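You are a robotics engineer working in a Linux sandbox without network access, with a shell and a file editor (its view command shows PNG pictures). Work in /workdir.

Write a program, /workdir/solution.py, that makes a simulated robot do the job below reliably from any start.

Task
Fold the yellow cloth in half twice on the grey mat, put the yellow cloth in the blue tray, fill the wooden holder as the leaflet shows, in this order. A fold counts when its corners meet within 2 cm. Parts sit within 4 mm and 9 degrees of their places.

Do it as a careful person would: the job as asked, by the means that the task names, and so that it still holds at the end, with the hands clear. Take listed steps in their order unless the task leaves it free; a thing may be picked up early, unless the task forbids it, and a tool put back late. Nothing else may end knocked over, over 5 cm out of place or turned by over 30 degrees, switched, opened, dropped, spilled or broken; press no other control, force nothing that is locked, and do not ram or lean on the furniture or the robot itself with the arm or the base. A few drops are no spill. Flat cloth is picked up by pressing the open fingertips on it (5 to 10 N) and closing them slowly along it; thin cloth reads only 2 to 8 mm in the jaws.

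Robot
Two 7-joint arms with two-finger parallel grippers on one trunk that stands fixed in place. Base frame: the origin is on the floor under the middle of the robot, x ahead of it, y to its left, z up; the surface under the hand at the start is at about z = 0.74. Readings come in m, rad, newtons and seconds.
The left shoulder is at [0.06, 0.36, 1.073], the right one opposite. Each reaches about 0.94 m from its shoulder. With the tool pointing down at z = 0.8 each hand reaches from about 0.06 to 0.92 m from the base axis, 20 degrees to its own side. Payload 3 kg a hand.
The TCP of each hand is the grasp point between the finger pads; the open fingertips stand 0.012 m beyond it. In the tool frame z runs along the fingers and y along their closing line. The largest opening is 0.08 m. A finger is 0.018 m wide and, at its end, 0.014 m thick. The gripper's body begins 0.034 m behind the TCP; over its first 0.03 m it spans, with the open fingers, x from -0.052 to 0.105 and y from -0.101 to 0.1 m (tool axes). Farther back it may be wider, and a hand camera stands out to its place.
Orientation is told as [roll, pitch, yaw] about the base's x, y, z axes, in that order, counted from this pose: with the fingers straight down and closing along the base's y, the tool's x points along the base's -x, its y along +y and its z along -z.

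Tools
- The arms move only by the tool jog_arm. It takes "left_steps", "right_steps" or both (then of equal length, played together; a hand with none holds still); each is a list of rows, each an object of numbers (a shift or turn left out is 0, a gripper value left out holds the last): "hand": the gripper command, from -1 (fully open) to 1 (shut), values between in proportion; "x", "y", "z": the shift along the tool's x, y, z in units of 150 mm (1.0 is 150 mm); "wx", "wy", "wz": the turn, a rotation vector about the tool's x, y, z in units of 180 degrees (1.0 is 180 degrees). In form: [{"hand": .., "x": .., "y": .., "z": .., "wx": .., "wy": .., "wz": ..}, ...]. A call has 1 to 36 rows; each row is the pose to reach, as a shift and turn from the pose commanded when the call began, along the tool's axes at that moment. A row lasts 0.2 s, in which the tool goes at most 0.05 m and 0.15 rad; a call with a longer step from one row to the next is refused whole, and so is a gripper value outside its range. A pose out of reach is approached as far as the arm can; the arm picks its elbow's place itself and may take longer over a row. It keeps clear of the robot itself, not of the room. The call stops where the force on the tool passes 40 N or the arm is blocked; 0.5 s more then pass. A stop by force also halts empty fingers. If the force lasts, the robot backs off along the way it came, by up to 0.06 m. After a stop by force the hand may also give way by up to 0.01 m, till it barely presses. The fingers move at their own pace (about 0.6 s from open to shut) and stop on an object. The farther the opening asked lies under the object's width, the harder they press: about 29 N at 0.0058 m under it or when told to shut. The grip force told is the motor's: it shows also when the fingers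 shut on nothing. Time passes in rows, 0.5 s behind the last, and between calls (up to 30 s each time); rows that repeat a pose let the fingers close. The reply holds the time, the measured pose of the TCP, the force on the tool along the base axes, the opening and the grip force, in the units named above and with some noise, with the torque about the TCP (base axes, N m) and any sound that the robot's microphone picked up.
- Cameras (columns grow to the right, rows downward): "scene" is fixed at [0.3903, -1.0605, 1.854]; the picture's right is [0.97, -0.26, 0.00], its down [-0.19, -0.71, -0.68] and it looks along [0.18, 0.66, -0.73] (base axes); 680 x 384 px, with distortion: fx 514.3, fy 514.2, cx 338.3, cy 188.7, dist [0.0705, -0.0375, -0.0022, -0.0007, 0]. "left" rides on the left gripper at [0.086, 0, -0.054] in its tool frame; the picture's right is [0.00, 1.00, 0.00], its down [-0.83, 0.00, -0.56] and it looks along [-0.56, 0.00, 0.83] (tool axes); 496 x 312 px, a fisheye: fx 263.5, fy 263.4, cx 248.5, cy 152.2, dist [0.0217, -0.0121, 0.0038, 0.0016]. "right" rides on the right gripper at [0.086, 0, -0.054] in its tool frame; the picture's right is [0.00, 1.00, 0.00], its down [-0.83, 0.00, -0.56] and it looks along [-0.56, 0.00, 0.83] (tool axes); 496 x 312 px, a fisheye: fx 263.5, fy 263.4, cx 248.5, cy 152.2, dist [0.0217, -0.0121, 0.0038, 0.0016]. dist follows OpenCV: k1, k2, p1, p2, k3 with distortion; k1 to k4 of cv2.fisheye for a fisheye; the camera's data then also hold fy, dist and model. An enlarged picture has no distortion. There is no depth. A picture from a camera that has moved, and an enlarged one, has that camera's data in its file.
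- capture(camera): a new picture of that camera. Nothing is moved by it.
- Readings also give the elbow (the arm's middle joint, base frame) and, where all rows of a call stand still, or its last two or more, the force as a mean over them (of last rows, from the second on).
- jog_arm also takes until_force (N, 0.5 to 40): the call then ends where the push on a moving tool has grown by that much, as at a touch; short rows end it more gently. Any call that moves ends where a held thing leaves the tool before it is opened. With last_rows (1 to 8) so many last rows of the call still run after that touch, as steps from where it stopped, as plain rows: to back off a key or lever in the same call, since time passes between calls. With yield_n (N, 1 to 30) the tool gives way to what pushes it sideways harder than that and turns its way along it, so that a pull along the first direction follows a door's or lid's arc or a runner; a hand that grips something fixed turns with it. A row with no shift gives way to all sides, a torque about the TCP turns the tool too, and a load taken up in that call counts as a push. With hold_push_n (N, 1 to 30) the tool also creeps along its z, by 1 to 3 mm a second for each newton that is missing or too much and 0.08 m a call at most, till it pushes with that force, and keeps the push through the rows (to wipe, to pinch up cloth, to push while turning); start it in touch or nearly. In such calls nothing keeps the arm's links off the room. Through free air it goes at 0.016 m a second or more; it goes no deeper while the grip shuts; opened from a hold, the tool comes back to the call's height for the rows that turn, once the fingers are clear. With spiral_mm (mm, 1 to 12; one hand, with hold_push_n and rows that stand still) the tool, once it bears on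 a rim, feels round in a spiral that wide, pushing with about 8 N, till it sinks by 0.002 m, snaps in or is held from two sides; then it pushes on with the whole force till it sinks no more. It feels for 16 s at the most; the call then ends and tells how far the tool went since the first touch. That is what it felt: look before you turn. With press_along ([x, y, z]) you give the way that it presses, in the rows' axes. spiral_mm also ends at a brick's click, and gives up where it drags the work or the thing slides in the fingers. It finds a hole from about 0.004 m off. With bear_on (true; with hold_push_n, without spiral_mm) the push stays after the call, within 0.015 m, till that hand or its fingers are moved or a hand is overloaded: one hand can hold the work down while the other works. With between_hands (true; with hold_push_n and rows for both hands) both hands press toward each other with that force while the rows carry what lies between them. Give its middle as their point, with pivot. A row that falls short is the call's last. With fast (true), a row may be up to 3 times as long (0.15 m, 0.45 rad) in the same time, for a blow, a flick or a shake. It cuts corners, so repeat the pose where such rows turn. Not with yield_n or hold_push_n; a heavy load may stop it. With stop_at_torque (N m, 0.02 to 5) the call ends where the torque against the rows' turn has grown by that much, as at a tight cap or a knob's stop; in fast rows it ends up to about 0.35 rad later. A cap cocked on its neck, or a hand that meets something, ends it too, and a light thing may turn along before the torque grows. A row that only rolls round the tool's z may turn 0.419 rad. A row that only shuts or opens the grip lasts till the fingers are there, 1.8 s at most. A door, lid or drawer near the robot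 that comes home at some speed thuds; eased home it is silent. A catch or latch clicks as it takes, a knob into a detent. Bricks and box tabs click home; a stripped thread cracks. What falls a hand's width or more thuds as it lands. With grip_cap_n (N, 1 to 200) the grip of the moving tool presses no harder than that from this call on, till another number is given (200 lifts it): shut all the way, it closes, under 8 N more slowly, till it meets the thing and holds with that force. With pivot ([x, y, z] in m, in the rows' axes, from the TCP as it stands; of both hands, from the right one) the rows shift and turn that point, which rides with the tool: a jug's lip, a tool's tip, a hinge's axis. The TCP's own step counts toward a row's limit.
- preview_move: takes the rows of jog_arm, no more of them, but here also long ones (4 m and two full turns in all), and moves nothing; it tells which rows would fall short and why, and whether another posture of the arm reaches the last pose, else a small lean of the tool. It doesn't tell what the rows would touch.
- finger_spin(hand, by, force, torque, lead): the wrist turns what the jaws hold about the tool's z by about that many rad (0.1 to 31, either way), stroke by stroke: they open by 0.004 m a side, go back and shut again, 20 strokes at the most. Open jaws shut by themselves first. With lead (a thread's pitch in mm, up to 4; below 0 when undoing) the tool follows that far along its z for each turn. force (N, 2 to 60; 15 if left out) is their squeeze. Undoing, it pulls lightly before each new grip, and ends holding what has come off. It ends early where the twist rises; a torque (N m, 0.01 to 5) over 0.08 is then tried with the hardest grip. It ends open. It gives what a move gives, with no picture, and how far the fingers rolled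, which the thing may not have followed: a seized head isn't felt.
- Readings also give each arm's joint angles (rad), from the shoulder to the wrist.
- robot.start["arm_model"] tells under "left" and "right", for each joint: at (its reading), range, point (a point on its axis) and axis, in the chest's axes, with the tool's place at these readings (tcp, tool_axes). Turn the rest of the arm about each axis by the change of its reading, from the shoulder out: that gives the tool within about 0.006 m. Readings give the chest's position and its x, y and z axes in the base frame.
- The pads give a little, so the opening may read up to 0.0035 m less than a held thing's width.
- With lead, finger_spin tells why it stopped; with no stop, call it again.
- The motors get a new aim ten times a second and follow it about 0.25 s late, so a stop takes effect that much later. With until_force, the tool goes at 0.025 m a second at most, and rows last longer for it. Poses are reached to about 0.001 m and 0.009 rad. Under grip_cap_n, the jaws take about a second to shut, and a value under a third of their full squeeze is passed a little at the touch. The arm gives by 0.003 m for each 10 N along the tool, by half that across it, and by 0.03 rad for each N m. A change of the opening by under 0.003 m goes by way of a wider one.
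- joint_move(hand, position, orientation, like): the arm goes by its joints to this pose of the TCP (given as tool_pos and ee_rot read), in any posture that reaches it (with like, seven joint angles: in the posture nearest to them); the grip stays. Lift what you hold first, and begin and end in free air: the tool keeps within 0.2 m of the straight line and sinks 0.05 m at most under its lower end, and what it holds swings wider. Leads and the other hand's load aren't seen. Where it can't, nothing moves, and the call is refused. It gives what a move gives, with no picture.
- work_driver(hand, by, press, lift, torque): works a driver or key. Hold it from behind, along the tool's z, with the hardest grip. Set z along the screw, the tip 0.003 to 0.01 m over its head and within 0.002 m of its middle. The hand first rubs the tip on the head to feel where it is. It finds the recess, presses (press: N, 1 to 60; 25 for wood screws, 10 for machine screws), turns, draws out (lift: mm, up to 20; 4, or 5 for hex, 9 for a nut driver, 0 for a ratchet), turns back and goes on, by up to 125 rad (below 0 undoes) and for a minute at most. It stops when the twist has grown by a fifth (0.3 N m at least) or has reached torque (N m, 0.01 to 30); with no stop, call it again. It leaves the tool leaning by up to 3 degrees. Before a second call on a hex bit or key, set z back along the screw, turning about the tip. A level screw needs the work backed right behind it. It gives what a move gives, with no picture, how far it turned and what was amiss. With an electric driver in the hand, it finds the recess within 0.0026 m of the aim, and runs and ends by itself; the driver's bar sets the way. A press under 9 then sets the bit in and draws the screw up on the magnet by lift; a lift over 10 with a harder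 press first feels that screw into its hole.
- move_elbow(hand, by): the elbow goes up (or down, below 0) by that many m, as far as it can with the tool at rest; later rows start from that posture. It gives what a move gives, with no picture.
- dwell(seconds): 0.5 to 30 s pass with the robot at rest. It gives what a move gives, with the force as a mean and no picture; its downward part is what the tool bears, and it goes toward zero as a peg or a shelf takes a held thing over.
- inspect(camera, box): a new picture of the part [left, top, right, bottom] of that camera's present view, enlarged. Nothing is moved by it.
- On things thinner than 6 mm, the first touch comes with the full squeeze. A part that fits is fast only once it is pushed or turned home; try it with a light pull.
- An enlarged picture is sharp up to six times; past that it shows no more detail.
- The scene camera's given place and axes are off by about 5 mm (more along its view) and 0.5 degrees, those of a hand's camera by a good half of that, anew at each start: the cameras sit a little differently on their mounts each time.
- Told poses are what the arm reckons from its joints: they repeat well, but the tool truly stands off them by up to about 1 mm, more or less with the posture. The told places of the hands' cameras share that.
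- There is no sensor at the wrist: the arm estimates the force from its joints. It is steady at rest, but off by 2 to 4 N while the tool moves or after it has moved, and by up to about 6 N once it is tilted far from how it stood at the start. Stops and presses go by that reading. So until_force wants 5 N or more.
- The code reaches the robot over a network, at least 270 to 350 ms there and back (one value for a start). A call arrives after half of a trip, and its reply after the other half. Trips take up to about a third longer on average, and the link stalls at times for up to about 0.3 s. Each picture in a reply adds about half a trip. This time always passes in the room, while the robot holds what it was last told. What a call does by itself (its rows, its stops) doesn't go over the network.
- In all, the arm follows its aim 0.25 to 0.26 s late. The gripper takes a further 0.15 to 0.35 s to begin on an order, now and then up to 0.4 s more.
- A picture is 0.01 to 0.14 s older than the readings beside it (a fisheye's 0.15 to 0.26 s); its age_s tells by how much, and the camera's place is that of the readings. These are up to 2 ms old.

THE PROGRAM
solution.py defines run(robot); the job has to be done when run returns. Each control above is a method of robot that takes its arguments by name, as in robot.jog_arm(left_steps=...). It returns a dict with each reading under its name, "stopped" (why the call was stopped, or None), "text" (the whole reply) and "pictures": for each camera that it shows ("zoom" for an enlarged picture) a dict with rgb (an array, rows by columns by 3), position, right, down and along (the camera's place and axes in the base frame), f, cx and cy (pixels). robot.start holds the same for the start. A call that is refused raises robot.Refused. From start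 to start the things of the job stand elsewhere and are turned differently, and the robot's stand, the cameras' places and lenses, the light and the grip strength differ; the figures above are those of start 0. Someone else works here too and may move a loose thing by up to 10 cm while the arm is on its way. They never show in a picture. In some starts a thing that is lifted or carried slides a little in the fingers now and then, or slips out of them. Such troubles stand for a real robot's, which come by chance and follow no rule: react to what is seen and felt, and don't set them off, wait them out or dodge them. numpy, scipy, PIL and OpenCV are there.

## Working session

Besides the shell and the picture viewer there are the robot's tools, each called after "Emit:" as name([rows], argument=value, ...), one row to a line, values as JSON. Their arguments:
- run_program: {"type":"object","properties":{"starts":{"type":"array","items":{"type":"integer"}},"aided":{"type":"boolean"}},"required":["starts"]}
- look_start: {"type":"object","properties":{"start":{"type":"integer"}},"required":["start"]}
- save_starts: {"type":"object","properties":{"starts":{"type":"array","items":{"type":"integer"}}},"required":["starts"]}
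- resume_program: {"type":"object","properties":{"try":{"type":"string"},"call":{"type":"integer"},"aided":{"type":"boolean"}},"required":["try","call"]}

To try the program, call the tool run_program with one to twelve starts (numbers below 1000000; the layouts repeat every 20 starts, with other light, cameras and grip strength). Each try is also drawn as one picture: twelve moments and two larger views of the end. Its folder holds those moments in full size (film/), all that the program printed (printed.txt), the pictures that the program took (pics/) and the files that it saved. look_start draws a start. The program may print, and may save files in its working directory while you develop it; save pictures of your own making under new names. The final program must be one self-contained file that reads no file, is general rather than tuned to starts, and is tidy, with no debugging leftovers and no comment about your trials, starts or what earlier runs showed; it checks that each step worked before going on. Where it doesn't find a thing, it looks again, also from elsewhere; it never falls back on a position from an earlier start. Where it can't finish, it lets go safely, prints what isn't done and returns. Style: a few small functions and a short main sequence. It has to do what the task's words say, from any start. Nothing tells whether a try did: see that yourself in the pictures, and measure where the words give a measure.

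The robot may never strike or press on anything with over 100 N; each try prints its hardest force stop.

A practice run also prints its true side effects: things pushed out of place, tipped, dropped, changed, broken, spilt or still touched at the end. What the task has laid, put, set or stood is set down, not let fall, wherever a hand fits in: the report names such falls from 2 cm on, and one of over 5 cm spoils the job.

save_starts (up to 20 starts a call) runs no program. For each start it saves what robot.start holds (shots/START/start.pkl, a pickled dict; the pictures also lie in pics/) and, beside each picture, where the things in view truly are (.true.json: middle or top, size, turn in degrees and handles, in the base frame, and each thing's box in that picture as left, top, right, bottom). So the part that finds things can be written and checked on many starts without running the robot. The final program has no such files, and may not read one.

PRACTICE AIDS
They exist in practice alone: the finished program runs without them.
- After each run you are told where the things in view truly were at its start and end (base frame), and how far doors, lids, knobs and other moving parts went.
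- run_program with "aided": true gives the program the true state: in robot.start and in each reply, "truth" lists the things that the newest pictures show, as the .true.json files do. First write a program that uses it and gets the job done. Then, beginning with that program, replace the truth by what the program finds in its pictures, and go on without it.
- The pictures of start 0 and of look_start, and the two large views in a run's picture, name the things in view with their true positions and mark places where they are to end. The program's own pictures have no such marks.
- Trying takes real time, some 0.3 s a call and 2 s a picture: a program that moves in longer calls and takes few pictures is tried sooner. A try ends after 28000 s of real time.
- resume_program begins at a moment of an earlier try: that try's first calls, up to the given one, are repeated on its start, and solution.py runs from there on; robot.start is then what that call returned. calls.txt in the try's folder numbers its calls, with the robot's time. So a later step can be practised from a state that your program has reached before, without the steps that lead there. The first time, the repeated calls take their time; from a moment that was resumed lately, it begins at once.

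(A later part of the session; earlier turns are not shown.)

```bash
cd /workdir && cat src/e_cloth.py src/f_main.py src/dbg.py
```

```text
# ---------------------------------------------------------------- the cloth

CLOTH = 0.292
TOUCH = MAT + TIPS
LAYER = 0.0012


def cloth_outline(cell, views, level=MAT + 0.002):
    """Points about 2 mm apart round the largest yellow patch on a level, anticlockwise."""
    xs, ys = cell.front + np.arange(-0.06, 0.56, 0.0015), np.arange(-0.4, 0.75, 0.0015)
    points = grid(xs, ys, [level]).reshape(len(xs), len(ys), 3)
    total = weight = 0
    for view in views:
        view.cover(placed(cell.parts[0].bulk * 1.2, cell.parts[0].place))
        pixels = view.pixels(points)
        shown = view.read("clear", pixels) / norm(points - view.eye) ** 4
        total, weight = total + shown * view.read("yellow", pixels), weight + shown
    patches = cv2.findContours(np.uint8(total > weight / 2), cv2.RETR_EXTERNAL, cv2.CHAIN_APPROX_NONE)[0]
    if not patches or max(map(cv2.contourArea, patches)) < 2000:
        raise Trouble("the cloth does not show")
    columns, rows = max(patches, key=cv2.contourArea)[:, 0].T
    return np.c_[xs[rows], ys[columns]]


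def loose_corners(outline):
    """The two pointed ends of a crumpled cloth that lie nearest, left and right, each with the way into the cloth."""
    before, after = (unit(np.roll(outline, k, 0) - outline) for k in (14, -14))
    pointed = wrap(bearing(after) - bearing(-before))
    inward = unit(before + after + unit(outline.mean(0) - outline))
    picks = [np.argmax(outline @ way(180 - 68 * SIDE[hand]) + 0.0006 * np.minimum(pointed, 100)) for hand in HANDS]
    return [(outline[pick], inward[pick]) for pick in picks]


def square_up(outline):
    """A flat cloth's corners (near left, near right, far right, far left) and its ways ahead and to the left."""
    ahead, left = way(wrap(cv2.minAreaRect(np.float32(outline))[2], 0, 90) + vec(0, 90))
    diagonals = left - ahead, -left - ahead, ahead - left, ahead + left
    return outline[(outline @ np.transpose(diagonals)).argmax(0)], ahead, left


def is_neat(outline, depth, width):
    """Whether an outline is a rectangle of about these sides."""
    _, ahead, left = square_up(outline)
    sides = vec(np.ptp(outline @ ahead), np.ptp(outline @ left))
    return abs(sides - (depth, width)).max() < 0.028 and cv2.contourArea(np.float32(outline)) > 0.82 * sides.prod()


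def lies_open(cell):
    """Whether a whole edge of the cloth lies straight on the mat, on the near side."""
    (near_left, near_right, _, _), ahead, _ = square_up(cell.cloth)
    hem = np.linspace(near_left, near_right, 20)
    return (abs(norm(near_left - near_right) - CLOTH) < 0.022 and cKDTree(cell.cloth).query(hem)[0].max() < 0.012
            and hem[:, 0].min() > cell.front + 0.012 and np.ptp(cell.cloth @ ahead) > 0.19)


def look_at_cloth(cell, level=MAT + 0.002):
    """Takes the cloth's outline from straight above, following it if it isn't where it was."""
    for _ in range(3):
        x, y = aim = (cell.cloth.min(0) + cell.cloth.max(0)) / 2
        goals = {"left": vec(x, y, 1.02, 0, -15, 0, 0.08), "right": vec(cell.front + 0.08, min(y - 0.33, -0.2), 1.02, 90, 0, 0, 0.08)}
        cell.move({hand: cell.route(hand, stretched(hand, goal), 1.0) for hand, goal in goals.items()})
        view = cell.look("left")
        notice_changes(cell, view)
        try:
            cell.cloth = cloth_outline(cell, [view], level)
        except Trouble:
            cell.cloth = cloth_outline(cell, survey_views(cell))
        log(cell, "LOOK", np.round(cv2.minAreaRect(np.float32(cell.cloth))[1], 3), round(cv2.contourArea(np.float32(cell.cloth)), 4), cloth_truth(cell))  #dbg
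        if norm((cell.cloth.min(0) + cell.cloth.max(0)) / 2 - aim) < 0.05:
            return


def clear_lane(cell):
    """Picks a strip of the mat between tray and holder to work on, and stands aside the parts that crowd it."""
    lanes = np.arange(-0.15, 0.141, 0.005)
    boxes = cell.obstacles(cell.leaflet, *cell.parts)
    room = abs(boxes[(boxes[:, 0] < cell.front + 0.28) & (boxes[:, 2] > MAT), 1] - lanes[:, None]).min(1, initial=0.17)
    cell.lane = lanes[np.argmax(room + 0.1 * lanes)]
    limit = min(cell.lane - 0.24, cell.cloth[:, 1].min() - 0.1)
    for _ in range(10):
        crowd = [part for part in cell.parts if part.place[1] + part.radius > limit]
        if not crowd:
            return
        part = max(crowd, key=lambda part: part.place[1])
        park(cell, "left")
        locate(cell, part, False)
        make_room(cell, part, limit - 0.01)
    raise Trouble("there is no room to fold the cloth")


def pinch(cell, hand, edge, inward, yaw, reach, layers=1):
    """Presses the open fingertips on either side of the cloth's edge and shuts the outer one on the inner."""
    opening, yaw = reach + 0.006, wrap(bearing(inward) - 90, yaw, 180)
    lean = np.degrees(0.001 * layers ** 0.6 / opening)
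    pose = vec(edge + inward * (reach - opening / 2), TOUCH + layers * LAYER, yaw, inward * lean, opening)
    cell.go(hand, moved(pose, up=0.06))
    view = cell.look(hand)
    offsets = np.arange(-0.025, 0.05, 0.001)
    spots = edge + grid(offsets, np.linspace(-0.006, 0.006, 5)) @ (inward, way(yaw))
    covered = view.at("yellow", np.c_[spots, np.full(len(spots), MAT + 0.002)]).reshape(-1, 5).mean(1) > 0.4
    log(cell, "edge off", offsets[covered.argmax()], covered[-25:].mean())  #dbg
    if abs(offsets[covered.argmax()]) > 0.02:
        raise Trouble("the cloth's edge is not where it was")
    pose = moved(pose, inward * offsets[covered.argmax()])
    cell.move({hand: [moved(pose, up=0.012)]}, 0.025)
    cell.move({hand: [moved(pose, up=-0.01)]}, 0.003, until_force=6)
    pose[2] = cell.pose(hand)[2]
    shut = moved(pose, inward * opening / 2, opening=0)
    cell.move({hand: [shut] * 3}, 0.0025, hold_push_n=7)
    cell.move({hand: [vec(shut[:2], TOUCH + 0.02, yaw, 0, 0, 0)]}, 0.01)
    log(cell, "PINCH", hand, layers, cell.width(hand), pose[2], cloth_truth(cell))  #dbg
    cell.look(hand)  #dbg
    if cell.width(hand) < 0.0008:
        raise Trouble("the fingers missed the cloth")


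def hold_out(cell, span, spots, step=0.025, **options):
    """Moves both hands, a span apart across the lane, through spots (distance from the mat's edge, z)."""
    paths = {hand: [stretched(hand, vec(cell.front + x, cell.lane + SIDE[hand] * span / 2, z, -90 * SIDE[hand], 0, 0, 0))
                    for x, z in spots] for hand in HANDS}
    cell.move(paths, step, **options)
    check_grip(cell, *HANDS)


def check_grip(cell, *hands):
    if any(cell.width(hand) < 0.0008 for hand in hands):
        raise Trouble("the cloth slipped")


def draw_onto_mat(cell, span):
    """Draws the hanging cloth over the table's edge till its hem lies on the mat. Gives the hem's corners."""
    z = 0.92
    hold_out(cell, span, [(-0.03, cell.pose("left")[2]), (-0.03, z), (0.19, z)])
    for _ in range(4):
        cell.cloth = cloth_outline(cell, [cell.look(hand) for hand in HANDS])
        short = cell.front + 0.04 - cell.cloth[:, 0].min()
        log(cell, "drawn", short, cloth_truth(cell))  #dbg
        if short < 0.012:
            break
        z += short
        hold_out(cell, span, [(0.19, z)])
    return [cell.cloth[np.argmax(cell.cloth @ (-1, SIDE[hand]))] for hand in HANDS]


def release(cell, outward, *hands):
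    """Opens the jaws by the outer finger alone and lifts them off the cloth."""
    poses = {hand: cell.pose(hand) for hand in hands}
    cell.move({hand: [moved(pose, outward * 0.02, 0.004, opening=0.04)] * 3 for hand, pose in poses.items()}, 0.005)
    cell.move({hand: [moved(pose, outward * 0.02, 0.05, opening=0.04)] for hand, pose in poses.items()}, 0.02)


def spread(cell):
    """Lifts the cloth by its two near ends, pulls them apart and draws it onto the mat."""
    (left_end, left_way), (right_end, right_way) = loose_corners(cell.cloth)
    pinch(cell, "left", left_end, left_way, -90, 0.038)
    apart = unit(left_end - right_end)
    aside = max(0.2, norm(left_end - right_end))
    cell.move({"left": [vec(right_end + apart * aside, TOUCH + 0.03, bearing(apart) - 180, 0, 0, 0)]}, 0.02)
    pinch(cell, "right", right_end, right_way, 110, 0.038)
    hold_out(cell, 0.19, [(0.12, 1.1)])
    hold_out(cell, 0.28, [(0.12, 1.1)], 0.004, until_force=5)
    span = cell.pose("left")[1] - cell.pose("right")[1] - 0.008
    log(cell, "span", span, cloth_truth(cell))  #dbg
    draw_onto_mat(cell, span)
    hold_out(cell, span, [(0.27, TOUCH + 0.03)])
    release(cell, vec(0, 0), *HANDS)
    cell.cloth = grid(cell.front + vec(0.03, 0.3), cell.lane + vec(-0.15, 0.15))


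def lay_edge(cell, edges, inward, reach, layers, arc):
    """Brings the held edge through an arc (distance, height) down on the one below, lets go and strokes it flat."""
    arc = arc + [(0.12, 0.1), (reach + 0.035, 0.06), (reach + 0.005, 0.024), (reach - 0.002, 0.006 + layers * LAYER)]
    lean = inward * VAR["lean"]
    cell.move({hand: [vec(edge + inward * a, TOUCH + h, wrap(bearing(inward) - 90, cell.pose(hand)[3], 180), lean * (a < 0.13), 0)
                      for a, h in arc] for hand, edge in edges.items()}, 0.015)
    check_grip(cell, *edges)
    log(cell, "laid", cloth_truth(cell))  #dbg
    for hand in edges: cell.look(hand)  #dbg
    release(cell, -inward, *edges)
    log(cell, "released", cloth_truth(cell))  #dbg
    for hand in edges: cell.look(hand)  #dbg
    stroke(cell, edges, inward, TOUCH + 0.003 + layers * LAYER)


def stroke(cell, edges, inward, z, beyond=0.01):
    """Wipes the shut fingertips out over the cloth's edge, just above the flat layers, to lay a curled hem down."""
    paths = {}
    for hand, edge in edges.items():
        yaw = wrap(bearing(inward) - 90, cell.pose(hand)[3], 180)
        start, end = (stretched(hand, vec(edge + inward * a, z, yaw, 0, 0, 0)) for a in (0.075, -beyond))
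        paths[hand] = [moved(start, up=0.04)] * 4 + [start, end, moved(end, up=0.05)]
    cell.move(paths, 0.012)
    log(cell, "stroked", cloth_truth(cell))  #dbg


def fold_once(cell):
    """Takes the near edge in both hands, draws the cloth onto the mat anew and lays that edge on the hem."""
    corners, ahead, left = square_up(cell.cloth)
    inset, reach = VAR["inset"], VAR["reach"]
    span = norm(corners[0] - corners[1]) - 2 * inset - 0.002
    for hand, corner in zip(HANDS, corners):
        pinch(cell, hand, corner - left * inset * SIDE[hand], ahead, -90 * SIDE[hand], reach)
    hold_out(cell, span, [(0.15, 1.08)])
    hem = draw_onto_mat(cell, span)
    left = unit(hem[0] - hem[1])
    log(cell, "hem", hem)  #dbg
    if abs(norm(hem[0] - hem[1]) - CLOTH) > 0.025:
        raise Trouble("the hem does not lie straight")
    ahead, cell.folds = way(bearing(left) - 90), 1
    cell.cloth = np.vstack([hem, hem + ahead * CLOTH / 2])
    lay_edge(cell, {hand: np.mean(hem, 0) + left * SIDE[hand] * span / 2 for hand in HANDS}, ahead, reach, 2, [(0.16, 0.12)])


def fold_again(cell):
    """Takes both layers in the middle of the left edge and lays them on the right edge."""
    corners, ahead, left = square_up(cell.cloth)
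    start, goal = (edge_middle(cell.cloth, side * left) for side in (1, -1))
    length, reach = norm(start - goal), 0.038
    pinch(cell, "left", start, -left, 0, reach, 2)
    cell.folds, cell.cloth = 2, cell.cloth[(cell.cloth - goal) @ left < length / 2]
    lay_edge(cell, {"left": goal}, left, reach, 4, [(length - 0.05, 0.05), (length - 0.09, 0.09), (length / 2, 0.11)])


def edge_middle(outline, outward):
    """The middle of the side of a rectangular outline that faces that way."""
    along = way(bearing(outward) + 90)
    side = outline[outline @ outward > (outline @ outward).max() - 0.04]
    middle = ((side @ along).min() + (side @ along).max()) / 2
    return along * middle + outward * np.median(side[abs(side @ along - middle) < 0.05] @ outward)


def stow(cell):
    """Takes all four layers in the middle of the right edge and lays the packet in the tray, its fold first."""
    _, _, inward = square_up(cell.cloth)
    reach, drop = 0.045, 0.105
    pinch(cell, "left", edge_middle(cell.cloth, -inward), inward, 0, reach, 4)
    start = cell.pose("left")
    cell.move({"left": [moved(start, inward * a * drop, z=TOUCH + h) for a, h in ((0.3, 0.7 * drop), (0.8, drop), (0.8, drop + 0.06))]}, 0.015)
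    log(cell, "lifted", cloth_truth(cell))  #dbg
    cell.look("left")  #dbg
    yaw = wrap(cell.tray.place[3], 0, 90)
    inward = way(yaw + 90)
    fold = cell.tray.place[:2] + inward * (CLOTH / 4 + 0.008)
    arc = (0.01, drop + 0.06), (0.01, drop + 0.013), (-0.05, drop - 0.021), (-0.8 * drop, 0.4 * drop + 0.004), (-drop, 0.016)
    cell.move({"left": [stretched("left", vec(fold + inward * a, TOUCH + h, yaw, 0, 0, 0)) for a, h in arc]}, 0.012)
    check_grip(cell, "left")
    log(cell, "laid", cloth_truth(cell))  #dbg
    cell.look("left")  #dbg
    release(cell, -inward, "left")
    log(cell, "released", cloth_truth(cell))  #dbg
    cell.look("left")  #dbg
    stroke(cell, {"left": fold - inward * CLOTH / 2}, inward, TOUCH + 0.007 + 4 * LAYER, 0.005)
    cell.cloth = cell.tray.place[None, :2]


# ---------------------------------------------------------------- the job

def free_hands(cell):
    """Sets down whatever is held, opens the hands and lifts them clear."""
    for hand in HANDS:
        if cell.opening[hand] < 0.005:
            if cell.width(hand) > 0.0008 and cell.pose(hand)[0] > cell.front:
                cell.move({hand: [moved(cell.pose(hand), z=MAT + 0.03)]}, 0.01, until_force=6)
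            cell.move({hand: [moved(cell.pose(hand), opening=cell.width(hand) + 0.02)] * 3})
        cell.move({hand: [moved(cell.pose(hand), z=max(cell.pose(hand)[2], MAT + 0.16))]}, 0.03)


def persist(cell, tries, failure, step, *args):
    """Repeats a step till it reports success."""
    for _ in range(tries):
        try:
            if step(cell, *args):
                return
        except (Trouble, cell.robot.Refused) as trouble:
            print("Trying again:", trouble)
            log(cell, "TROUBLE", trouble)  #dbg
            free_hands(cell)
    raise Trouble(failure)


def run(robot):
    cell = Cell(robot)
    try:
        survey(cell)
        fill_holder(cell)
    except (Trouble, robot.Refused) as trouble:
        print("Not done:", trouble)
        free_hands(cell)
    park(cell, *HANDS)
import pickle, time
np.set_printoptions(precision=4, suppress=True, linewidth=250)
_T = {}; _N = [0]
def truth(cell, name):
    for t in cell.now.get("truth", []): _T[t["name"]] = t
    return {k: v for k, v in _T.get(name, {}).items() if k not in ("name", "box", "size")}
def log(cell, *a):
    with open("log.txt", "a") as f: print(f"[{cell.now['t']:.0f} v{_N[0]-1}]", *a, file=f)
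def seen(cell, thing, place, mark):
    t = truth(cell, thing.name)
    log(cell, "seen", thing.name, place[:5], round(float(mark), 2), "err", np.round((place[:2] - t["centre"][:2]) * 1e3, 1) if t else "")
def keep(cell, hand, view):
    with open("views.pkl", "ab") as f: pickle.dump((view.lens, view.opening, cell.mounts[hand], cell.now["t"], cell.now.get("truth")), f)
    _N[0] += 1
VAR = {}
def cloth_truth(cell):
    t = truth(cell, "yellow cloth")
    if "own_corners" not in t: return ""
    c = np.array(t["own_corners"]); o = np.round((c - (0, 0, MAT)) * 1e3).astype(int)
    d = np.sort([norm(c[i] - c[j]) * 1e3 for i in range(4) for j in range(i)]).round()
    return f"| {' '.join('%d,%d,%d' % tuple(p) for p in o)} top {(t['top_z'] - MAT) * 1e3:.0f} open {t['lies_open']} d {d[0]:.0f} {d[1]:.0f} {d[5]:.0f}"
```

```bash
cd /workdir && cat x1.py x2.py rs.py lg.sh cv.py ed.py
```

```text
def run(robot):
    rng = np.random.default_rng(int(robot.start["left_tool_pos"][0] * 1e4))
    VAR.update(lean=rng.choice([0, 16]), inset=rng.choice([.025, .04]), reach=.03)
    cell = Cell(robot); log(cell, "VAR", VAR)
    try:
        survey(cell)
        look_at_cloth(cell)
        clear_lane(cell)
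        for k in range(2):
            look_at_cloth(cell)
            if lies_open(cell): break
            spread(cell)
        else: look_at_cloth(cell)
        if not lies_open(cell): raise Trouble("not open")
        fold_once(cell); look_at_cloth(cell)
        fold_again(cell); look_at_cloth(cell)
        stow(cell); look_at_cloth(cell)
    except Trouble as t:
        print("Not done:", t); log(cell, "TROUBLE", t); cell.look("left"); cell.look("right")
def press(cell, hand, spot, yaw, opening=0.0, force=6):
    pose = vec(spot, TOUCH + 0.04, yaw, 0, 0, opening)
    cell.move({hand: [moved(cell.pose(hand), z=max(cell.pose(hand)[2], pose[2])), pose, moved(pose, z=TOUCH + 0.02)]})
    cell.move({hand: [moved(pose, z=TOUCH - 0.006)]}, 0.004, until_force=force)
    z = cell.pose(hand)[2]
    cell.move({hand: [pose]})
    log(cell, "pressed", z, cloth_truth(cell))

def fold2(cell):
    corners, ahead, left = square_up(cell.cloth)
    start, goal = (edge_middle(cell.cloth, side * left) - ahead * (0.073 - VAR["inset2"]) for side in (1, -1))
    length, reach = norm(start - goal), VAR["reach2"]
    pinch(cell, "left", start, -left, 0, reach, 2)
    cell.folds, cell.cloth = 2, cell.cloth[(cell.cloth - goal) @ left < length / 2]
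    lay_edge(cell, {"left": goal}, left, reach, 4, [(length - 0.05, 0.05), (length - 0.09, 0.09), (length / 2, VAR["high"])])

def push_out(cell):
    corners, ahead, left = square_up(cell.cloth)
    far, near = edge_middle(cell.cloth, ahead), edge_middle(cell.cloth, -ahead)
    by = near[0] - (cell.front - VAR["over"])
    pose = vec(far + ahead * 0.025, TOUCH + 0.0015, bearing(ahead), 0, 0, 0.08)
    cell.go("left", moved(pose, up=0.02))
    end = vec(far[0] + 0.009 - by, far[1], pose[2], 0, 0, 0, 0.08)
    cell.move({"left": [pose, end]}, 0.006)
    cell.move({"left": [moved(end, (0.01, 0)), moved(end, (0.01, 0), 0.05)]}, 0.02)
    log(cell, "pushed", by, cloth_truth(cell))

def clamp(cell):
    corners, ahead, left = square_up(cell.cloth)
    near = edge_middle(cell.cloth, -ahead)
    lean = VAR["tilt"]; s, c = np.sin(np.radians(lean)), np.cos(np.radians(lean))
    def at(x, z, opening):
        return vec(cell.front + x - TIPS * s + opening / 2 * c, near[1], MAT + z + TIPS * c + opening / 2 * s, -90, lean, 0, opening)
    cell.must_move({"left": [moved(at(-0.05, -0.025, 0.07), z=0.9), at(-0.05, -0.025, 0.07)]})
    cell.look("left")
    cell.move({"left": [at(-0.005, -0.025, 0.07)]}, 0.01)
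    cell.look("left")
    cell.move({"left": [at(-0.005, -0.002, 0.07)]}, 0.005)
    cell.look("left")
    cell.move({"left": [at(-0.005, -0.002, 0)] * 3}, 0.003)
    cell.look("left")
    log(cell, "CLAMP", cell.width("left"), cloth_truth(cell))
    start = cell.pose("left"); start[4] = 0
    drop = 0.135
    cell.move({"left": [moved(start, (a * drop, 0), z=TOUCH + h) for a, h in ((0.3, 0.7 * drop), (0.8, drop), (0.8, drop + 0.05))]}, 0.015)
    log(cell, "lifted", cloth_truth(cell)); cell.look("left")
    yaw = wrap(cell.tray.place[3], 0, 90); inward = way(yaw)
    fold = cell.tray.place[:2] + inward * (CLOTH / 4 + 0.008)
    arc = (0.01, drop + 0.05, 0), (0.01, drop + 0.013, 0), (-0.05, drop - 0.021, 0), (-0.8 * drop, 0.4 * drop + 0.004, 10), (-drop, 0.012, 12)
    cell.move({"left": [stretched("left", vec(fold + inward * a, TOUCH + h, yaw - 90, inward * k, 0)) for a, h, k in arc]}, 0.012)
    log(cell, "laid", cloth_truth(cell)); cell.look("left")
    p = cell.pose("left")
    cell.move({"left": [moved(p, -inward * 0.006, 0.004, opening=0.03)] * 3 + [moved(p, -inward * 0.006, 0.05, opening=0.03)]}, 0.006)
    log(cell, "released", cloth_truth(cell)); cell.look("left")
    cell.cloth = cell.tray.place[None, :2]

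def run(robot):
    cell = resumed(robot)
    if VAR.get("preview"):
        for x, y, lean in grid([.36, .42, .57], [-.1, .1], [45, 60, 75]):
            p = vec(x, y, .75, -90, lean, 0, .08)
            r = robot.preview_move(left_steps=cell.rows("left", [moved(p, (-.05, 0), z=.9), moved(p, (-.05, 0), z=.735), p]))
            log(cell, "preview", x, y, lean, r["text"][-230:].replace("\n", " "))
    look_at_cloth(cell)
    if VAR.get("crease"):
        corners, ahead, left = square_up(cell.cloth); far = edge_middle(cell.cloth, ahead)
        for k in (0.115, 0.04, -0.04, -0.115): press(cell, "left", far + left * k - ahead * 0.008, bearing(ahead), 0.024)
        look_at_cloth(cell)
    fold2(cell); look_at_cloth(cell)
    if "tilt" in VAR:
        push_out(cell); look_at_cloth(cell)
        clamp(cell); look_at_cloth(cell)
"""rs.py run time experiment.py 'dict(...)' : builds a resume experiment with the cell's knowledge taken from that run's log"""
import sys,re,os
run,t,exp,var=sys.argv[1:5]; P={}
for l in open(f'/workdir/runs/{run}/log.txt'):
    m=re.match(r'\[(\d+) ',l)
    if not m or int(m[1])>float(t): continue
    if '] edges' in l: e=l.split('edges ')[1].split(' ',2); E=(float(e[0]),float(e[1]),eval(e[2].replace('array','')))
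    m=re.search(r'seen (.*?) \[(.*?)\] ([\d.]+)',l)
    if m and float(m[3])>.27: P[m[1]]=[float(x) for x in m[2].split()]+[0]
open('/tmp/x.py','w').write(f'''
VAR.update({var})
def resumed(robot):
    cell = Cell(robot); log(cell, "VAR", VAR)
    cell.front, cell.right_end, offs = {E}
    for hand, o in zip(HANDS, offs): cell.mounts[hand][2] = vec(o)
    for thing in cell.things: thing.place = vec({P}[thing.name])
    cell.cloth = vec(truth(cell, "yellow cloth")["centre"][:2])[None]; cell.lane = cell.cloth[0, 1]
    return cell
'''+open(exp).read())
os.system('/workdir/build.sh /tmp/x.py')
#!/bin/bash
# lg.sh run starts... : cloth part of the log
r=$1; shift
for s in "$@"; do echo "== $s"; grep -v "seen\|label\|plan \|gripped\|in hand\|set down\|edges\|over rim\|lowered\|SEATED" runs/${r}_start$s/log.txt | sed 's/np.int64//g;s/np.float64//g' | sed -E 's/([0-9]\.[0-9]{4})[0-9]+/\1/g' | cut -c1-${W:-170}; done
"""cv.py cols run/start:idx,... : crops; top views are rectified, side views are cropped round the jaws"""
from lv import *
ims=[];lab=[]
for a in sys.argv[2:]:
    run,idx=a.split(':'); run=run.replace('/','_start')
    if not idx[0].isdigit():
        import re
        key,_,off=idx.partition('+')
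        idx=','.join(str(int(re.search(r' v(-?\d+)',l)[1])+int(off or 0)) for l in open(f'runs/{run}/log.txt') if re.search(key,l))
    for i,v in load(run,[int(k) for k in idx.split(',')]).items():
        t=v.T.get('yellow cloth')
        if v.tcp[2]>1.0 and t:
            m=np.array(t['centre']); h=max(.115,abs(np.array(t['own_corners'])-m)[:,:2].max()+.03); s=np.linspace(h,-h,240)
            im=cv2.remap(bgr(v),v.pixels(grid(m[0]+s,m[1]+s,[MAT+.004]).reshape(240,240,3)).astype(np.float32),None,1)
        else: im=cv2.resize(bgr(v)[0:290,103:393],(240,240),interpolation=cv2.INTER_AREA)
        ims.append(im); lab.append(f'{run[-4:]} v{i}')
cv2.imwrite('v/a.png',mont(ims,int(sys.argv[1]),1,lab))
def sub(f,a,b):
    f='/workdir/src/'+{'a':'a_base','b':'b_view','c':'c_cell','d':'d_parts','e':'e_cloth','f':'f_main'}.get(f,f)+'.py'
    s=open(f).read(); assert s.count(a)==1,(f,a,s.count(a)); open(f,'w').write(s.replace(a,b))
def fun(f,name,new):
    """replace a top-level function"""
    import re
    f='/workdir/src/'+{'a':'a_base','b':'b_view','c':'c_cell','d':'d_parts','e':'e_cloth','f':'f_main'}.get(f,f)+'.py'
    s=open(f).read(); m=re.search(r'^def '+name+r'\(.*?(?=\n\n\n|\n*\Z)',s,re.S|re.M); assert m,name
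    open(f,'w').write(s[:m.start()]+new.strip('\n')+s[m.end():] if new.strip() else s[:m.start()]+s[m.end()+3:])
```

```bash
cd /workdir && cat src/d_parts.py
```

```text
# ---------------------------------------------------------------- the parts

HOLDER_TOP = MAT + 0.028
POCKET_FLOOR = MAT + 0.006
LABEL_ARC = 150


def label_direction(part, view):
    """The bearing in which a standing part's label faces, and by how much the picture leaves that open."""
    tone, low, high = part.label
    angles = np.arange(0, 360, 2)
    ring = np.c_[part.place[:2] + way(angles) * part.radius, np.full(len(angles), MAT)]
    points = ring[:, None] + np.linspace((0, 0, low), (0, 0, high), 7)
    shown = ramp((unit(view.eye[:2] - ring[:, :2]) * way(angles)).sum(1), 0.25, 0.5) * view.at("clear", points).mean(1)
    evidence = shown * (2 * view.at(tone, points).mean(1) - 1) * (1 if tone == "green" else -1)
    marks = (abs(wrap(angles[:, None] - angles)) <= LABEL_ARC / 2) @ evidence
    likely = angles[marks > marks.max() - 0.9]
    middle = bearing(way(likely).sum(0))
    return middle, abs(wrap(likely - middle)).max()


def locate(cell, part, read_label):
    """Looks at a loose part from close by. The yaw of a labelled one is then 0 when its label faces the robot."""
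    yaw = 0
    for attempt in range(6):
        aim = part.place[:2]
        view = look_at(cell, "right", aim, yaw)
        notice_changes(cell, view, part)
        if not find(cell, part, [view]):
            find_all(cell, [part])
            park(cell, "left")
            yaw += 60
        elif norm(part.place[:2] - aim) < 0.03:
            if not (part.label and read_label) or part.place[4]:
                return
            facing, doubt = label_direction(part, view)
            aside = wrap(bearing(view.eye[:2] - part.place[:2]) - facing)
            part.place[3] = facing + 180
            log(cell, "label", wrap(part.place[3]), doubt, round(aside), "true", wrap(truth(cell, part.name).get("yaw", np.nan) + 90))  #dbg
            if doubt <= 7 and (50 < abs(aside) < 118 or attempt > 2):
                return
            edges = wrap(facing + 180 + vec(80, -80), easy_yaw("right", aim))
            yaw = edges[np.argmin(abs(edges - easy_yaw("right", aim)))]
    raise Trouble(f"the {part.name} does not show clearly")


def grasp_pose(part, place, grasp, opening):
    """The right hand's pose on a part at a place; a grasp is (spin, pitch, height) on the part."""
    spin, pitch, height = grasp
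    axes = Rotation.from_euler("ZYZ", place[3:6], degrees=True) * Rotation.from_euler("ZY", (spin, -pitch), degrees=True)
    position = placed(vec(0, 0, height - part.height / 2)[None], place)[0]
    return hand_pose("right", position, axes.as_matrix() @ FINGERS_DOWN, opening)


def pick_pose(part, grasp):
    pose = grasp_pose(part, part.place, grasp, part.grip_width + 0.018)
    return moved(pose, up=max(0, MAT + 0.0165 - pose[2]))


def strain(pose, points):
    """What speaks against a pose of the right hand; infinite where it is out of reach or would touch something."""
    if not within_reach("right", pose) or not within_reach("right", moved(pose, up=0.06)) or lowest_point(pose) < MAT + 0.003:
        return np.inf
    room = clearance(pose, points)
    return np.inf if room < 0.003 else 0.02 / min(room, 0.015) + (abs(pose[3] - easy_yaw("right", pose)) / 140) ** 4


def plan_grasp(cell, part, goals):
    """The best grasp with which the part can be taken and put at one of the goals, and that goal; or None."""
    points = cell.obstacles(part)
    if part.place[4]:
        grasps = [(spin, pitch * (1 if spin else -1), part.height * 0.62) for spin in (0, 180) for pitch in (55, 60, 65, 70)]
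        grasps = [(spin, -pitch, height) for spin, pitch, height in grasps]
    else:
        grasps = grid((0, 180) if part.period else range(0, 360, 15), (0, 12, -12, 24, -24), (part.grip, part.grip + 0.004))
    plans = []
    for grasp in grasps:
        cost = strain(pick_pose(part, grasp), points) + abs(grasp[1]) / 20 + 150 * abs(grasp[2] - part.grip)
        if np.isfinite(cost):
            plans += [(cost + strain(grasp_pose(part, goal, grasp, part.grip_width + 0.012), points) + extra, grasp, goal)
                      for goal, extra in goals]
    for cost, grasp, goal in sorted(plans, key=lambda plan: plan[0])[:1]:
        if np.isfinite(cost):
            log(cell, "plan", part.name, round(cost, 2), grasp, goal, pick_pose(part, grasp), grasp_pose(part, goal, grasp, 0))  #dbg
            return grasp, goal
    return None


def pick(cell, part, grasp):
    """Takes hold of a part after a last look. Gives the part's frame in tool axes, or None if it got away."""
    planned, pose = part.place.copy(), pick_pose(part, grasp)
    cell.go("right", moved(pose, z=max(pose[2] + 0.05, part.place[2] * 2 - MAT + 0.03), opening=0.08))
    view = cell.look("right")
    notice_changes(cell, view, part)
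    if not find(cell, part, [view], least=0.3) or norm(part.place[:3] - planned[:3]) > 0.008:
        return None
    part.place[3] = part.place[3] if part.place[4] and not part.period else wrap(part.place[3], planned[3], part.period or 1e-9)
    pose = pick_pose(part, grasp)
    if clearance(pose, cell.obstacles(part)) < 0.001:
        return None
    above = moved(pose, z=cell.pose("right")[2])
    cell.must_move({"right": [above] * 3})
    if cell.move({"right": [pose]}, 0.01, until_force=10):
        cell.move({"right": [pose]})
        cell.move({"right": [moved(pose, opening=part.grip_width - 0.012), moved(pose, opening=0), moved(pose, opening=0)]}, 0.004)
        log(cell, "gripped", cell.width("right"), cell.pose("right") - pose, truth(cell, part.name))  #dbg
        if cell.width("right") > 0.007:
            return frame(part.place, cell.pose("right"))
    cell.move({"right": [moved(cell.pose("right"), opening=pose[6])] * 3 + [above]})
    return None


def frame(place, pose):
    """The middle and axes, in tool axes, of a thing at a place that the jaws have centred between them."""
    tool = tool_axes(pose)
    return (place[:3] - pose[:3]) @ tool * (1, 0, 1), tool.T @ Rotation.from_euler("ZYZ", place[3:6], degrees=True).as_matrix()


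def carrying_pose(hold, goal):
    """The right hand's pose that brings the held part to a place."""
    tool = Rotation.from_euler("ZYZ", goal[3:6], degrees=True).as_matrix() @ hold[1].T
    return hand_pose("right", goal[:3] - tool @ hold[0], tool, 0)


def carry(cell, part, hold, goal):
    """Brings the held part to a little above a place. Gives a picture from there and how the part now sits in the jaws."""
    load = part, hold[0] + part.bulk @ hold[1].T
    height = cell.pose("right")[2] + (0.14 if part.place[4] else 0.02)
    cell.move({"right": cell.route("right", moved(carrying_pose(hold, goal), up=goal_gap(part, goal)), height, load)}, 0.03)
    if cell.width("right") < 0.006 or cell.now["stopped"]:
        part.place[:2] = cell.pose("right")[:2]
        raise Trouble(f"the {part.name} slipped")
    view = cell.look("right")
    return view, hold_seen(cell, view, part, hold)


def goal_gap(part, goal):
    return 0.02 if goal[2] - part.height / 2 < MAT + 0.001 else HOLDER_TOP - POCKET_FLOOR + 0.02


def hold_seen(cell, view, part, hold):
    """The hold as the picture shows it, if the part has slid or tipped between the pads; else as it was."""
    closing = view.tool[:, 1]
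    yaw = bearing(closing) - 90
    axes = Rotation.from_euler("z", -yaw, degrees=True).as_matrix() @ view.tool @ hold[1]
    place = vec(view.tcp + view.tool @ hold[0], yaw, np.degrees(np.arcsin(axes[0, 2])), bearing(axes[:2, 0]))
    steps = np.array([vec(way(yaw) * 0.003, 0, 0, 0, 0), vec(0, 0, 0.003, 0, 0, 0), vec(0, 0, 0, 0, 4, 0)])
    best, mark = best_fit(lambda trials, gap: likeness([view], part, trials, gap),
                          place + grid(range(-4, 5), range(-6, 2), range(-5, 6)) @ steps, steps * 0.7, 0.003, 0.0007)
    marks = likeness([view], part, np.array([place, best]), 0.0015)
    log(cell, "in hand", best - place, marks, "width", cell.width("right"), "true", truth(cell, part.name).get("centre", np.nan) - place[:3], truth(cell, part.name).get("tilt"))  #dbg
    view.cover(placed(part.bulk * 1.1, place))
    if marks[1] < 3 or marks[0] > 0.75 * marks[1]:
        return hold
    return frame(best, hand_pose("right", view.tcp, view.tool, 0))


def let_go(cell, part):
    pose = moved(cell.pose("right"), up=0.0005)
    loose = moved(pose, opening=max(cell.width("right"), part.grip_width) + 0.012)
    cell.opening["right"] = cell.width("right") - 0.004
    cell.move({"right": [loose] * 2}, 0.003)
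    cell.must_move({"right": [moved(loose, z=MAT + 0.145)]}, 0.025)


def rim(x, y, *size):
    """Points on a circle or a rectangle, each with its way outward."""
    if len(size) == 1:
        ring = way(np.arange(0, 360, 15))
        return np.c_[(x, y) + ring * size, ring]
    sides = np.repeat(way(np.arange(0, 360, 90)), 6, 0)
    return np.c_[(x, y) + (sides + np.tile(np.linspace(-0.75, 0.75, 6), 4)[:, None] * sides[:, ::-1]) * size, sides]


def find_pockets(cell, view):
    """Sets the holder's place exactly, by the pockets that nothing hides. Tells whether they showed."""
    rims = np.vstack([rim(0, 0, 0.0545, 0.0945) * (1, 1, -1, -1)] + [rim(*part.pocket) for part in cell.parts if not part.seated])
    for part in cell.parts:
        if part.seated:
            view.cover(placed(part.bulk * 1.1, part.place))

    def score(places, gap):
        bright, dark = (placed(np.c_[rims[:, :2] + k * rims[:, 2:], np.full(len(rims), 0.014)], places) for k in (gap, -gap))
        shown = view.at("clear", bright) * view.at("clear", dark)
        contrast = np.tanh(2 * (view.at("light", bright) - view.at("light", dark))) * view.at("wood", bright)
        return (shown * contrast).sum(1) / (shown.sum(1) + 10)

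    near = np.arange(-0.012, 0.0121, 0.003)
    guesses = cell.holder.place + grid(near, near, [0], (-4, -2, 0, 2, 4), [0], [0])
    place, mark = best_fit(score, guesses, np.diag([0.002, 0.002, 0, 1.2, 0, 0])[[0, 1, 3]], 0.003, 0.0007)
    seen(cell, cell.holder, place, mark)  #dbg
    if mark > 0.35:
        cell.holder.place = place
        for part in cell.parts:
            if part.seated:
                part.place = pocket_place(cell, part)
    return mark > 0.35


def check_holder(cell):
    """Looks at the holder from above, and finds it anew if it has been moved."""
    for _ in range(3):
        view = look_at(cell, "right", cell.holder.place[:2] - (0.03, 0), 0, MAT + 0.17)
        if find_pockets(cell, view):
            return view
        if not find(cell, cell.holder, [view], least=0.4):
            find_all(cell, [cell.holder])
            park(cell, "left")
    raise Trouble("the holder's pockets do not show")


def pocket_place(cell, part, spin=0):
    spot = placed(vec(part.pocket[:2], 0)[None], cell.holder.place)[0, :2]
    return vec(spot, POCKET_FLOOR + part.height / 2, cell.holder.place[3], 0, spin)


def insert(cell, part, hold, spin):
    """Lowers the held part into its pocket, feeling for it if it meets the rim, and lets go once it is down."""
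    for attempt in range(4):
        view, hold = carry(cell, part, hold, pocket_place(cell, part, spin))
        if not find_pockets(cell, view):
            find(cell, cell.holder, [view], least=0.3)
            continue
        seat = carrying_pose(hold, pocket_place(cell, part, spin))
        over_rim = moved(seat, up=HOLDER_TOP - POCKET_FLOOR + 0.004)
        cell.move({"right": [moved(over_rim, up=0.012)]})
        if cell.move({"right": [over_rim]}, 0.005, until_force=7):
            cell.move({"right": [over_rim]})
            log(cell, "over rim", cell.pose("right") - over_rim, truth(cell, part.name).get("centre", np.nan) - pocket_place(cell, part)[:3])  #dbg
            cell.move({"right": [moved(seat, up=-0.006)]}, 0.004, until_force=7)
        log(cell, "lowered", cell.pose("right") - seat, cell.now["right_ft_force"], truth(cell, part.name))  #dbg
        if cell.pose("right")[2] > seat[2] + 0.005:
            cell.move({"right": [cell.pose("right")] * 3}, hold_push_n=7, spiral_mm=5,
                      press_along=(-tool_axes(seat)[2]).tolist())
            log(cell, "SPIRAL", cell.pose("right") - seat, cell.now["stopped"], cell.now["text"][-150:].replace("\n", " "), truth(cell, part.name))  #dbg
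        if cell.pose("right")[2] < seat[2] + 0.012:
            return let_go(cell, part)
    set_down(cell, part, hold, vec(free_spot(cell, part), MAT + part.height / 2, cell.holder.place[3], 0, spin))
    raise Trouble(f"the {part.name} did not go into its pocket")


def set_down(cell, part, hold, goal):
    """Stands the held part on the mat."""
    view, hold = carry(cell, part, hold, goal)
    pose = carrying_pose(hold, goal)
    cell.move({"right": [moved(pose, up=0.015)]})
    cell.move({"right": [moved(pose, up=-0.008)]}, 0.004, until_force=6)
    log(cell, "set down", cell.pose("right") - pose, truth(cell, part.name))  #dbg
    part.place = vec(goal[:3], goal[3] + goal[5], 0, 0)
    let_go(cell, part)


def free_spot(cell, part, left_limit=0.0):
    """A spot on the mat, right of the limit and in easy reach, with room around it."""
    spots = grid(cell.front + np.arange(0.06, 0.33, 0.01), np.arange(cell.right_end + 0.06, 0, 0.01))
    room = cKDTree(np.vstack([cell.obstacles(part)[:, :2], cell.cloth])).query(spots)[0] - part.radius
    inland = np.minimum(spots[:, 0] - cell.front, spots[:, 1] - cell.right_end)
    excess = np.maximum(spots[:, 1] + part.radius - left_limit, norm(spots - shoulder("right")[:2]) - 0.76).clip(0)
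    return spots[np.argmax(room.clip(max=0.06) + 0.2 * inland.clip(max=0.11) - 0.05 * norm(spots - part.place[:2]) - 9 * excess)]


def restand(cell, part, left_limit=0.0):
    """Stands a part upright on a free spot, turned as nearly as can be as it is to sit. Tells whether it did."""
    spot = free_spot(cell, part, left_limit)
    period = 360 if part.label else part.period or 1e-9
    goals = [(vec(spot, MAT + part.height / 2, 0, 0, spin), abs(wrap(spin, 0, period)) / 40) for spin in range(0, 360, 30)]
    plan = plan_grasp(cell, part, goals)
    if plan is None:
        return False
    hold = pick(cell, part, plan[0])
    if hold is not None:
        set_down(cell, part, hold, plan[1])
    return True


def make_room(cell, part, left_limit=0.0):
    """Moves the part, or else the nearest loose neighbour that keeps the hand from it."""
    loose = [other for other in cell.parts if not other.seated]
    for other in sorted(loose, key=lambda other: norm(other.place[:2] - part.place[:2]))[:3]:
        if other is not part:
            locate(cell, other, False)
        if restand(cell, other, left_limit):
            return
    raise Trouble(f"the hand cannot get at the {part.name}")


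def is_seated(cell, part):
    """Looks whether the part stands in its pocket."""
    part.place = pocket_place(cell, part)
    view = look_at(cell, "right", cell.holder.place[:2] - (0.03, 0), 0, MAT + 0.17)
    mark = likeness([view], part, part.place[None], 0.003)[0]
    log(cell, "SEATED", part.name, mark, truth(cell, part.name))  #dbg
    part.seated = mark > 0.15
    return part.seated


def seat_part(cell, part):
    """One go at bringing a part into its pocket, or at least to where that can be done. Tells whether it sits."""
    locate(cell, part, True)
    spins = [0] if part.label else range(0, 360, part.period or 30)
    plan = None if part.place[4] else plan_grasp(cell, part, [(pocket_place(cell, part, spin), 0) for spin in spins])
    if plan is None:
        return make_room(cell, part)
    hold = pick(cell, part, plan[0])
    if hold is None:
        return False
    insert(cell, part, hold, plan[1][5])
    return is_seated(cell, part)


def fill_holder(cell):
    park(cell, "left")
    check_holder(cell)
    for part in cell.parts:
        persist(cell, 7, f"the {part.name} is not in the holder", seat_part, part)
```

```bash
cd /workdir && W=170 ./lg.sh 018 2027; W=170 ./lg.sh 019 2027; cat runs/018_start2027/calls.txt | head -50 | cut -c1-100; ls runs | tail -12
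```

```text
== 2027
[1 v-1] VAR {'lean': (16), 'inset': (0.04), 'reach': 0.03}
[21 v6] LOOK [0.162 0.231] 0.0256 | 720,129,3 766,77,1 625,44,1 611,206,2 top 59 open 0.29 d 69 127 202
[24 v7] LOOK [0.162 0.231] 0.0256 | 720,129,3 766,77,1 625,44,1 611,206,2 top 59 open 0.29 d 69 127 202
[31 v8] edge off 2.0816e-17 1.0
[39 v8] PINCH left 1 0.0026 0.754 | 720,129,4 766,77,1 625,44,1 632,172,21 top 59 open 0.27 d 69 99 165
[44 v10] edge off 0.0150 1.0
[53 v10] PINCH right 1 0.0096 0.7535 | 704,142,1 789,90,9 659,68,16 612,245,34 top 55 open 0.35 d 88 100 237
[60 v11] span 0.2502 | 629,265,85 641,-6,96 644,-13,350 645,263,353 top 366 open 0.09 d 254 268 384
[66 v13] drawn -0.0050 | 571,270,1 592,-15,13 715,-8,171 716,261,174 top 187 open 0.52 d 200 226 356
[79 v14] LOOK [0.255 0.314] 0.074 | 571,270,1 592,-15,13 793,-10,8 784,269,4 top 20 open 0.85 d 201 213 357
[84 v15] edge off -0.0009 1.0
[92 v15] PINCH left 1 0.0023 0.7533 | 592,268,26 591,-14,13 793,-10,8 783,269,4 top 34 open 0.81 d 192 202 344
[95 v17] edge off -0.0039 1.0
[103 v17] PINCH right 1 0.0026 0.7533 | 592,268,25 610,-15,17 794,-10,8 783,269,4 top 34 open 0.77 d 184 192 344
[112 v20] drawn 0.0024 | 715,283,172 706,2,171 566,-9,4 575,271,8 top 183 open 0.53 d 216 218 368
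[112 v20] hem [array([0.5755, 0.2735]), array([ 0.568 , -0.0085])]
[118 v20] laid | 591,274,14 591,-3,8 565,-9,5 576,271,8 top 23 open 0.51 d 16 27 284
[122 v22] released | 571,278,10 576,-3,5 565,-9,4 573,272,5 top 18 open 0.51 d 8 13 287
[129 v24] stroked | 566,281,4 561,-5,3 558,-10,1 572,272,1 top 17 open 0.48 d 6 11 291
[134 v25] LOOK [0.309 0.146] 0.0419 | 566,281,4 561,-5,3 558,-10,1 572,272,1 top 17 open 0.48 d 6 11 291
[137 v26] edge off -0.0009 1.0
[145 v26] PINCH left 2 0.0055 0.7538 | 570,279,22 562,-2,3 559,-8,1 580,269,14 top 37 open 0.45 d 7 16 288
[151 v27] laid | 554,44,39 562,-2,3 559,-8,1 572,43,28 top 43 open 0.26 d 7 21 65
[155 v28] released | 548,-5,23 562,-2,3 559,-8,1 567,14,22 top 31 open 0.26 d 7 25 31
[162 v29] stroked | 547,-5,23 562,-2,3 559,-8,1 566,11,20 top 31 open 0.26 d 7 22 28
[165 v30] LOOK [0.16  0.153] 0.0219 | 547,-5,23 562,-2,3 559,-8,1 566,11,20 top 31 open 0.26 d 7 22 28
[168 v31] edge off 0.0020 1.0
[176 v31] PINCH left 4 0.0035 0.7546 | 565,1,32 589,14,14 591,8,11 570,49,42 top 48 open 0.23 d 7 33 56
[180 v32] lifted | 546,127,199 589,90,162 600,93,169 572,144,181 top 199 open 0.11 d 13 36 71
[194 v33] laid | 754,408,44 782,405,5 775,403,9 785,435,40 top 47 open 0.24 d 8 41 48
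[198 v34] released | 746,408,39 782,404,5 771,403,7 769,414,31 top 39 open 0.26 d 11 25 50
[204 v35] stroked | 742,400,38 782,404,5 768,404,7 764,401,31 top 38 open 0.27 d 14 23 52
[207 v36] LOOK [0.159 0.173] 0.0244 | 742,400,38 782,404,5 768,404,7 764,401,31 top 38 open 0.27 d 14 23 52
== 2027
[136 v-1] VAR {'lean': 16, 'inset2': 0.04, 'reach2': 0.03, 'high': 0.12, 'crease': 1, 'over': 0.025, 'tilt': 55, 'preview': 1}
[136 v-1] preview 0.36 -0.1 45.0 left hand would fall short: row 2 (row 2: the arm would meet the robot's body; short by 0.006 m and 0.0 rad; another posture of the arm r
[136 v-1] preview 0.36 -0.1 60.0 left hand would fall short: row 2 (row 2: the arm would meet the robot's body; short by 0.041 m and 0.0 rad; another posture of the arm r
[136 v-1] preview 0.36 -0.1 75.0 left hand would fall short: row 2 (row 2: the arm would meet the robot's body; short by 0.015 m and 0.0 rad; another posture of the arm r
[136 v-1] preview 0.36 0.1 45.0 left hand would fall short: row 2 (row 2: the arm would meet the robot's body; short by 0.006 m and 0.0 rad; another posture of the arm re
[136 v-1] preview 0.36 0.1 60.0 left hand would fall short: row 2 (row 2: the arm would meet the robot's body; short by 0.041 m and 0.0 rad; another posture of the arm re
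[136 v-1] preview 0.36 0.1 75.0 left hand would fall short: row 2 (row 2: the arm would meet the robot's body; short by 0.015 m and 0.0 rad; another posture of the arm re
[136 v-1] preview 0.42 -0.1 45.0 every row is in reach
[136 v-1] preview 0.42 -0.1 60.0 every row is in reach
[136 v-1] preview 0.42 -0.1 75.0 every row is in reach
[136 v-1] preview 0.42 0.1 45.0 every row is in reach
[136 v-1] preview 0.42 0.1 60.0 every row is in reach
[136 v-1] preview 0.42 0.1 75.0 every row is in reach
[136 v-1] preview 0.57 -0.1 45.0 every row is in reach
[136 v-1] preview 0.57 -0.1 60.0 every row is in reach
[136 v-1] preview 0.57 -0.1 75.0 every row is in reach
[136 v-1] preview 0.57 0.1 45.0 every row is in reach
[136 v-1] preview 0.57 0.1 60.0 every row is in reach
[136 v-1] preview 0.57 0.1 75.0 every row is in reach
[143 v0] LOOK [0.308 0.146] 0.0419 | 566,281,4 561,-5,3 558,-10,1 572,272,1 top 17 open 0.48 d 6 11 291
[150 v0] pressed 0.7551 | 567,282,4 561,-5,3 558,-10,1 572,272,1 top 18 open 0.48 d 6 12 292
[154 v0] pressed 0.7546 | 566,282,3 561,-5,3 558,-10,1 572,272,1 top 17 open 0.48 d 6 12 292
[160 v0] pressed 0.7549 | 566,282,3 561,-5,3 558,-10,1 572,272,1 top 17 open 0.48 d 6 12 292
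[164 v0] pressed 0.7552 | 566,282,3 561,-5,3 558,-10,1 572,272,1 top 17 open 0.48 d 6 12 292
[168 v1] LOOK [0.306 0.146] 0.042 | 566,282,3 561,-5,3 558,-10,1 572,272,1 top 17 open 0.48 d 6 12 292
[170 v2] edge off 0.0020 1.0
[178 v2] PINCH left 2 0.0029 0.7538 | 564,266,37 561,-3,3 558,-9,1 575,256,24 top 44 open 0.47 d 7 20 277
[184 v3] laid | 557,24,36 561,-5,3 558,-10,1 569,17,20 top 37 open 0.25 d 6 21 49
[189 v4] released | 556,-15,22 561,-5,3 558,-10,1 568,6,20 top 27 open 0.26 d 6 21 27
[195 v5] stroked | 550,-19,20 561,-5,3 558,-10,1 562,-11,16 top 25 open 0.25 d 6 14 25
[198 v6] LOOK [0.154 0.165] 0.0223 | 550,-19,20 561,-5,3 558,-10,1 562,-11,16 top 25 open 0.25 d 6 14 25
[207 v6] pushed 0.0462 | 508,-23,15 526,-9,1 523,-15,-1 524,-15,14 top 26 open 0.26 d 7 14 27
[210 v7] LOOK [0.167 0.154] 0.0225 | 508,-23,15 526,-9,1 523,-15,-1 524,-15,14 top 26 open 0.26 d 7 14 27
[224 v11] CLAMP 0.009 | 518,-25,14 523,-9,1 521,-15,-1 520,-14,14 top 24 open 0.26 d 7 11 21
[229 v11] lifted | 635,-19,197 603,-2,180 599,-9,178 656,4,180 top 209 open 0.08 d 8 35 58
[242 v12] laid | 751,384,36 752,402,11 756,391,14 763,395,38 top 41 open 0.24 d 12 16 31
[246 v13] released | 735,389,21 752,399,5 753,392,8 750,392,21 top 29 open 0.26 d 8 13 25
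[253 v15] LOOK [0.156 0.166] 0.0224 | 735,389,21 752,399,5 753,392,8 750,392,21 top 29 open 0.26 d 8 13 25
1 1.2 s dwell
2 1.5 s capture
3 1.9 s capture
4 5.0 s jog_arm
5 5.3 s capture
6 5.8 s capture
7 8.5 s jog_arm
8 8.8 s capture
9 9.3 s capture
10 12.3 s jog_arm
11 12.6 s capture
12 13.0 s capture
13 21.4 s jog_arm
14 21.6 s capture
15 23.6 s jog_arm
16 23.9 s capture
17 30.7 s jog_arm
18 31.0 s capture
19 32.4 s jog_arm
20 34.4 s jog_arm
21 37.4 s jog_arm
22 38.6 s jog_arm
23 38.9 s capture
24 41.5 s jog_arm
25 44.5 s jog_arm
26 44.8 s capture
27 46.4 s jog_arm
28 48.6 s jog_arm
29 51.6 s jog_arm
30 52.8 s jog_arm
31 53.1 s capture
32 57.1 s jog_arm
33 60.1 s jog_arm
34 66.5 s jog_arm
35 66.8 s capture
36 67.2 s capture
37 70.5 s jog_arm
38 72.5 s jog_arm
39 74.1 s jog_arm
40 78.9 s jog_arm
41 79.2 s capture
42 83.8 s jog_arm
43 84.1 s capture
44 85.5 s jog_arm
45 87.5 s jog_arm
46 90.3 s jog_arm
47 91.5 s jog_arm
48 91.8 s capture
49 94.8 s jog_arm
50 95.1 s capture
017_start2013
017_start2017
017_start2018
018_start2020
018_start2022
018_start2024
018_start2027
018_start2030
018_start2033
018_start2036
018_start2039
019_start2027
```

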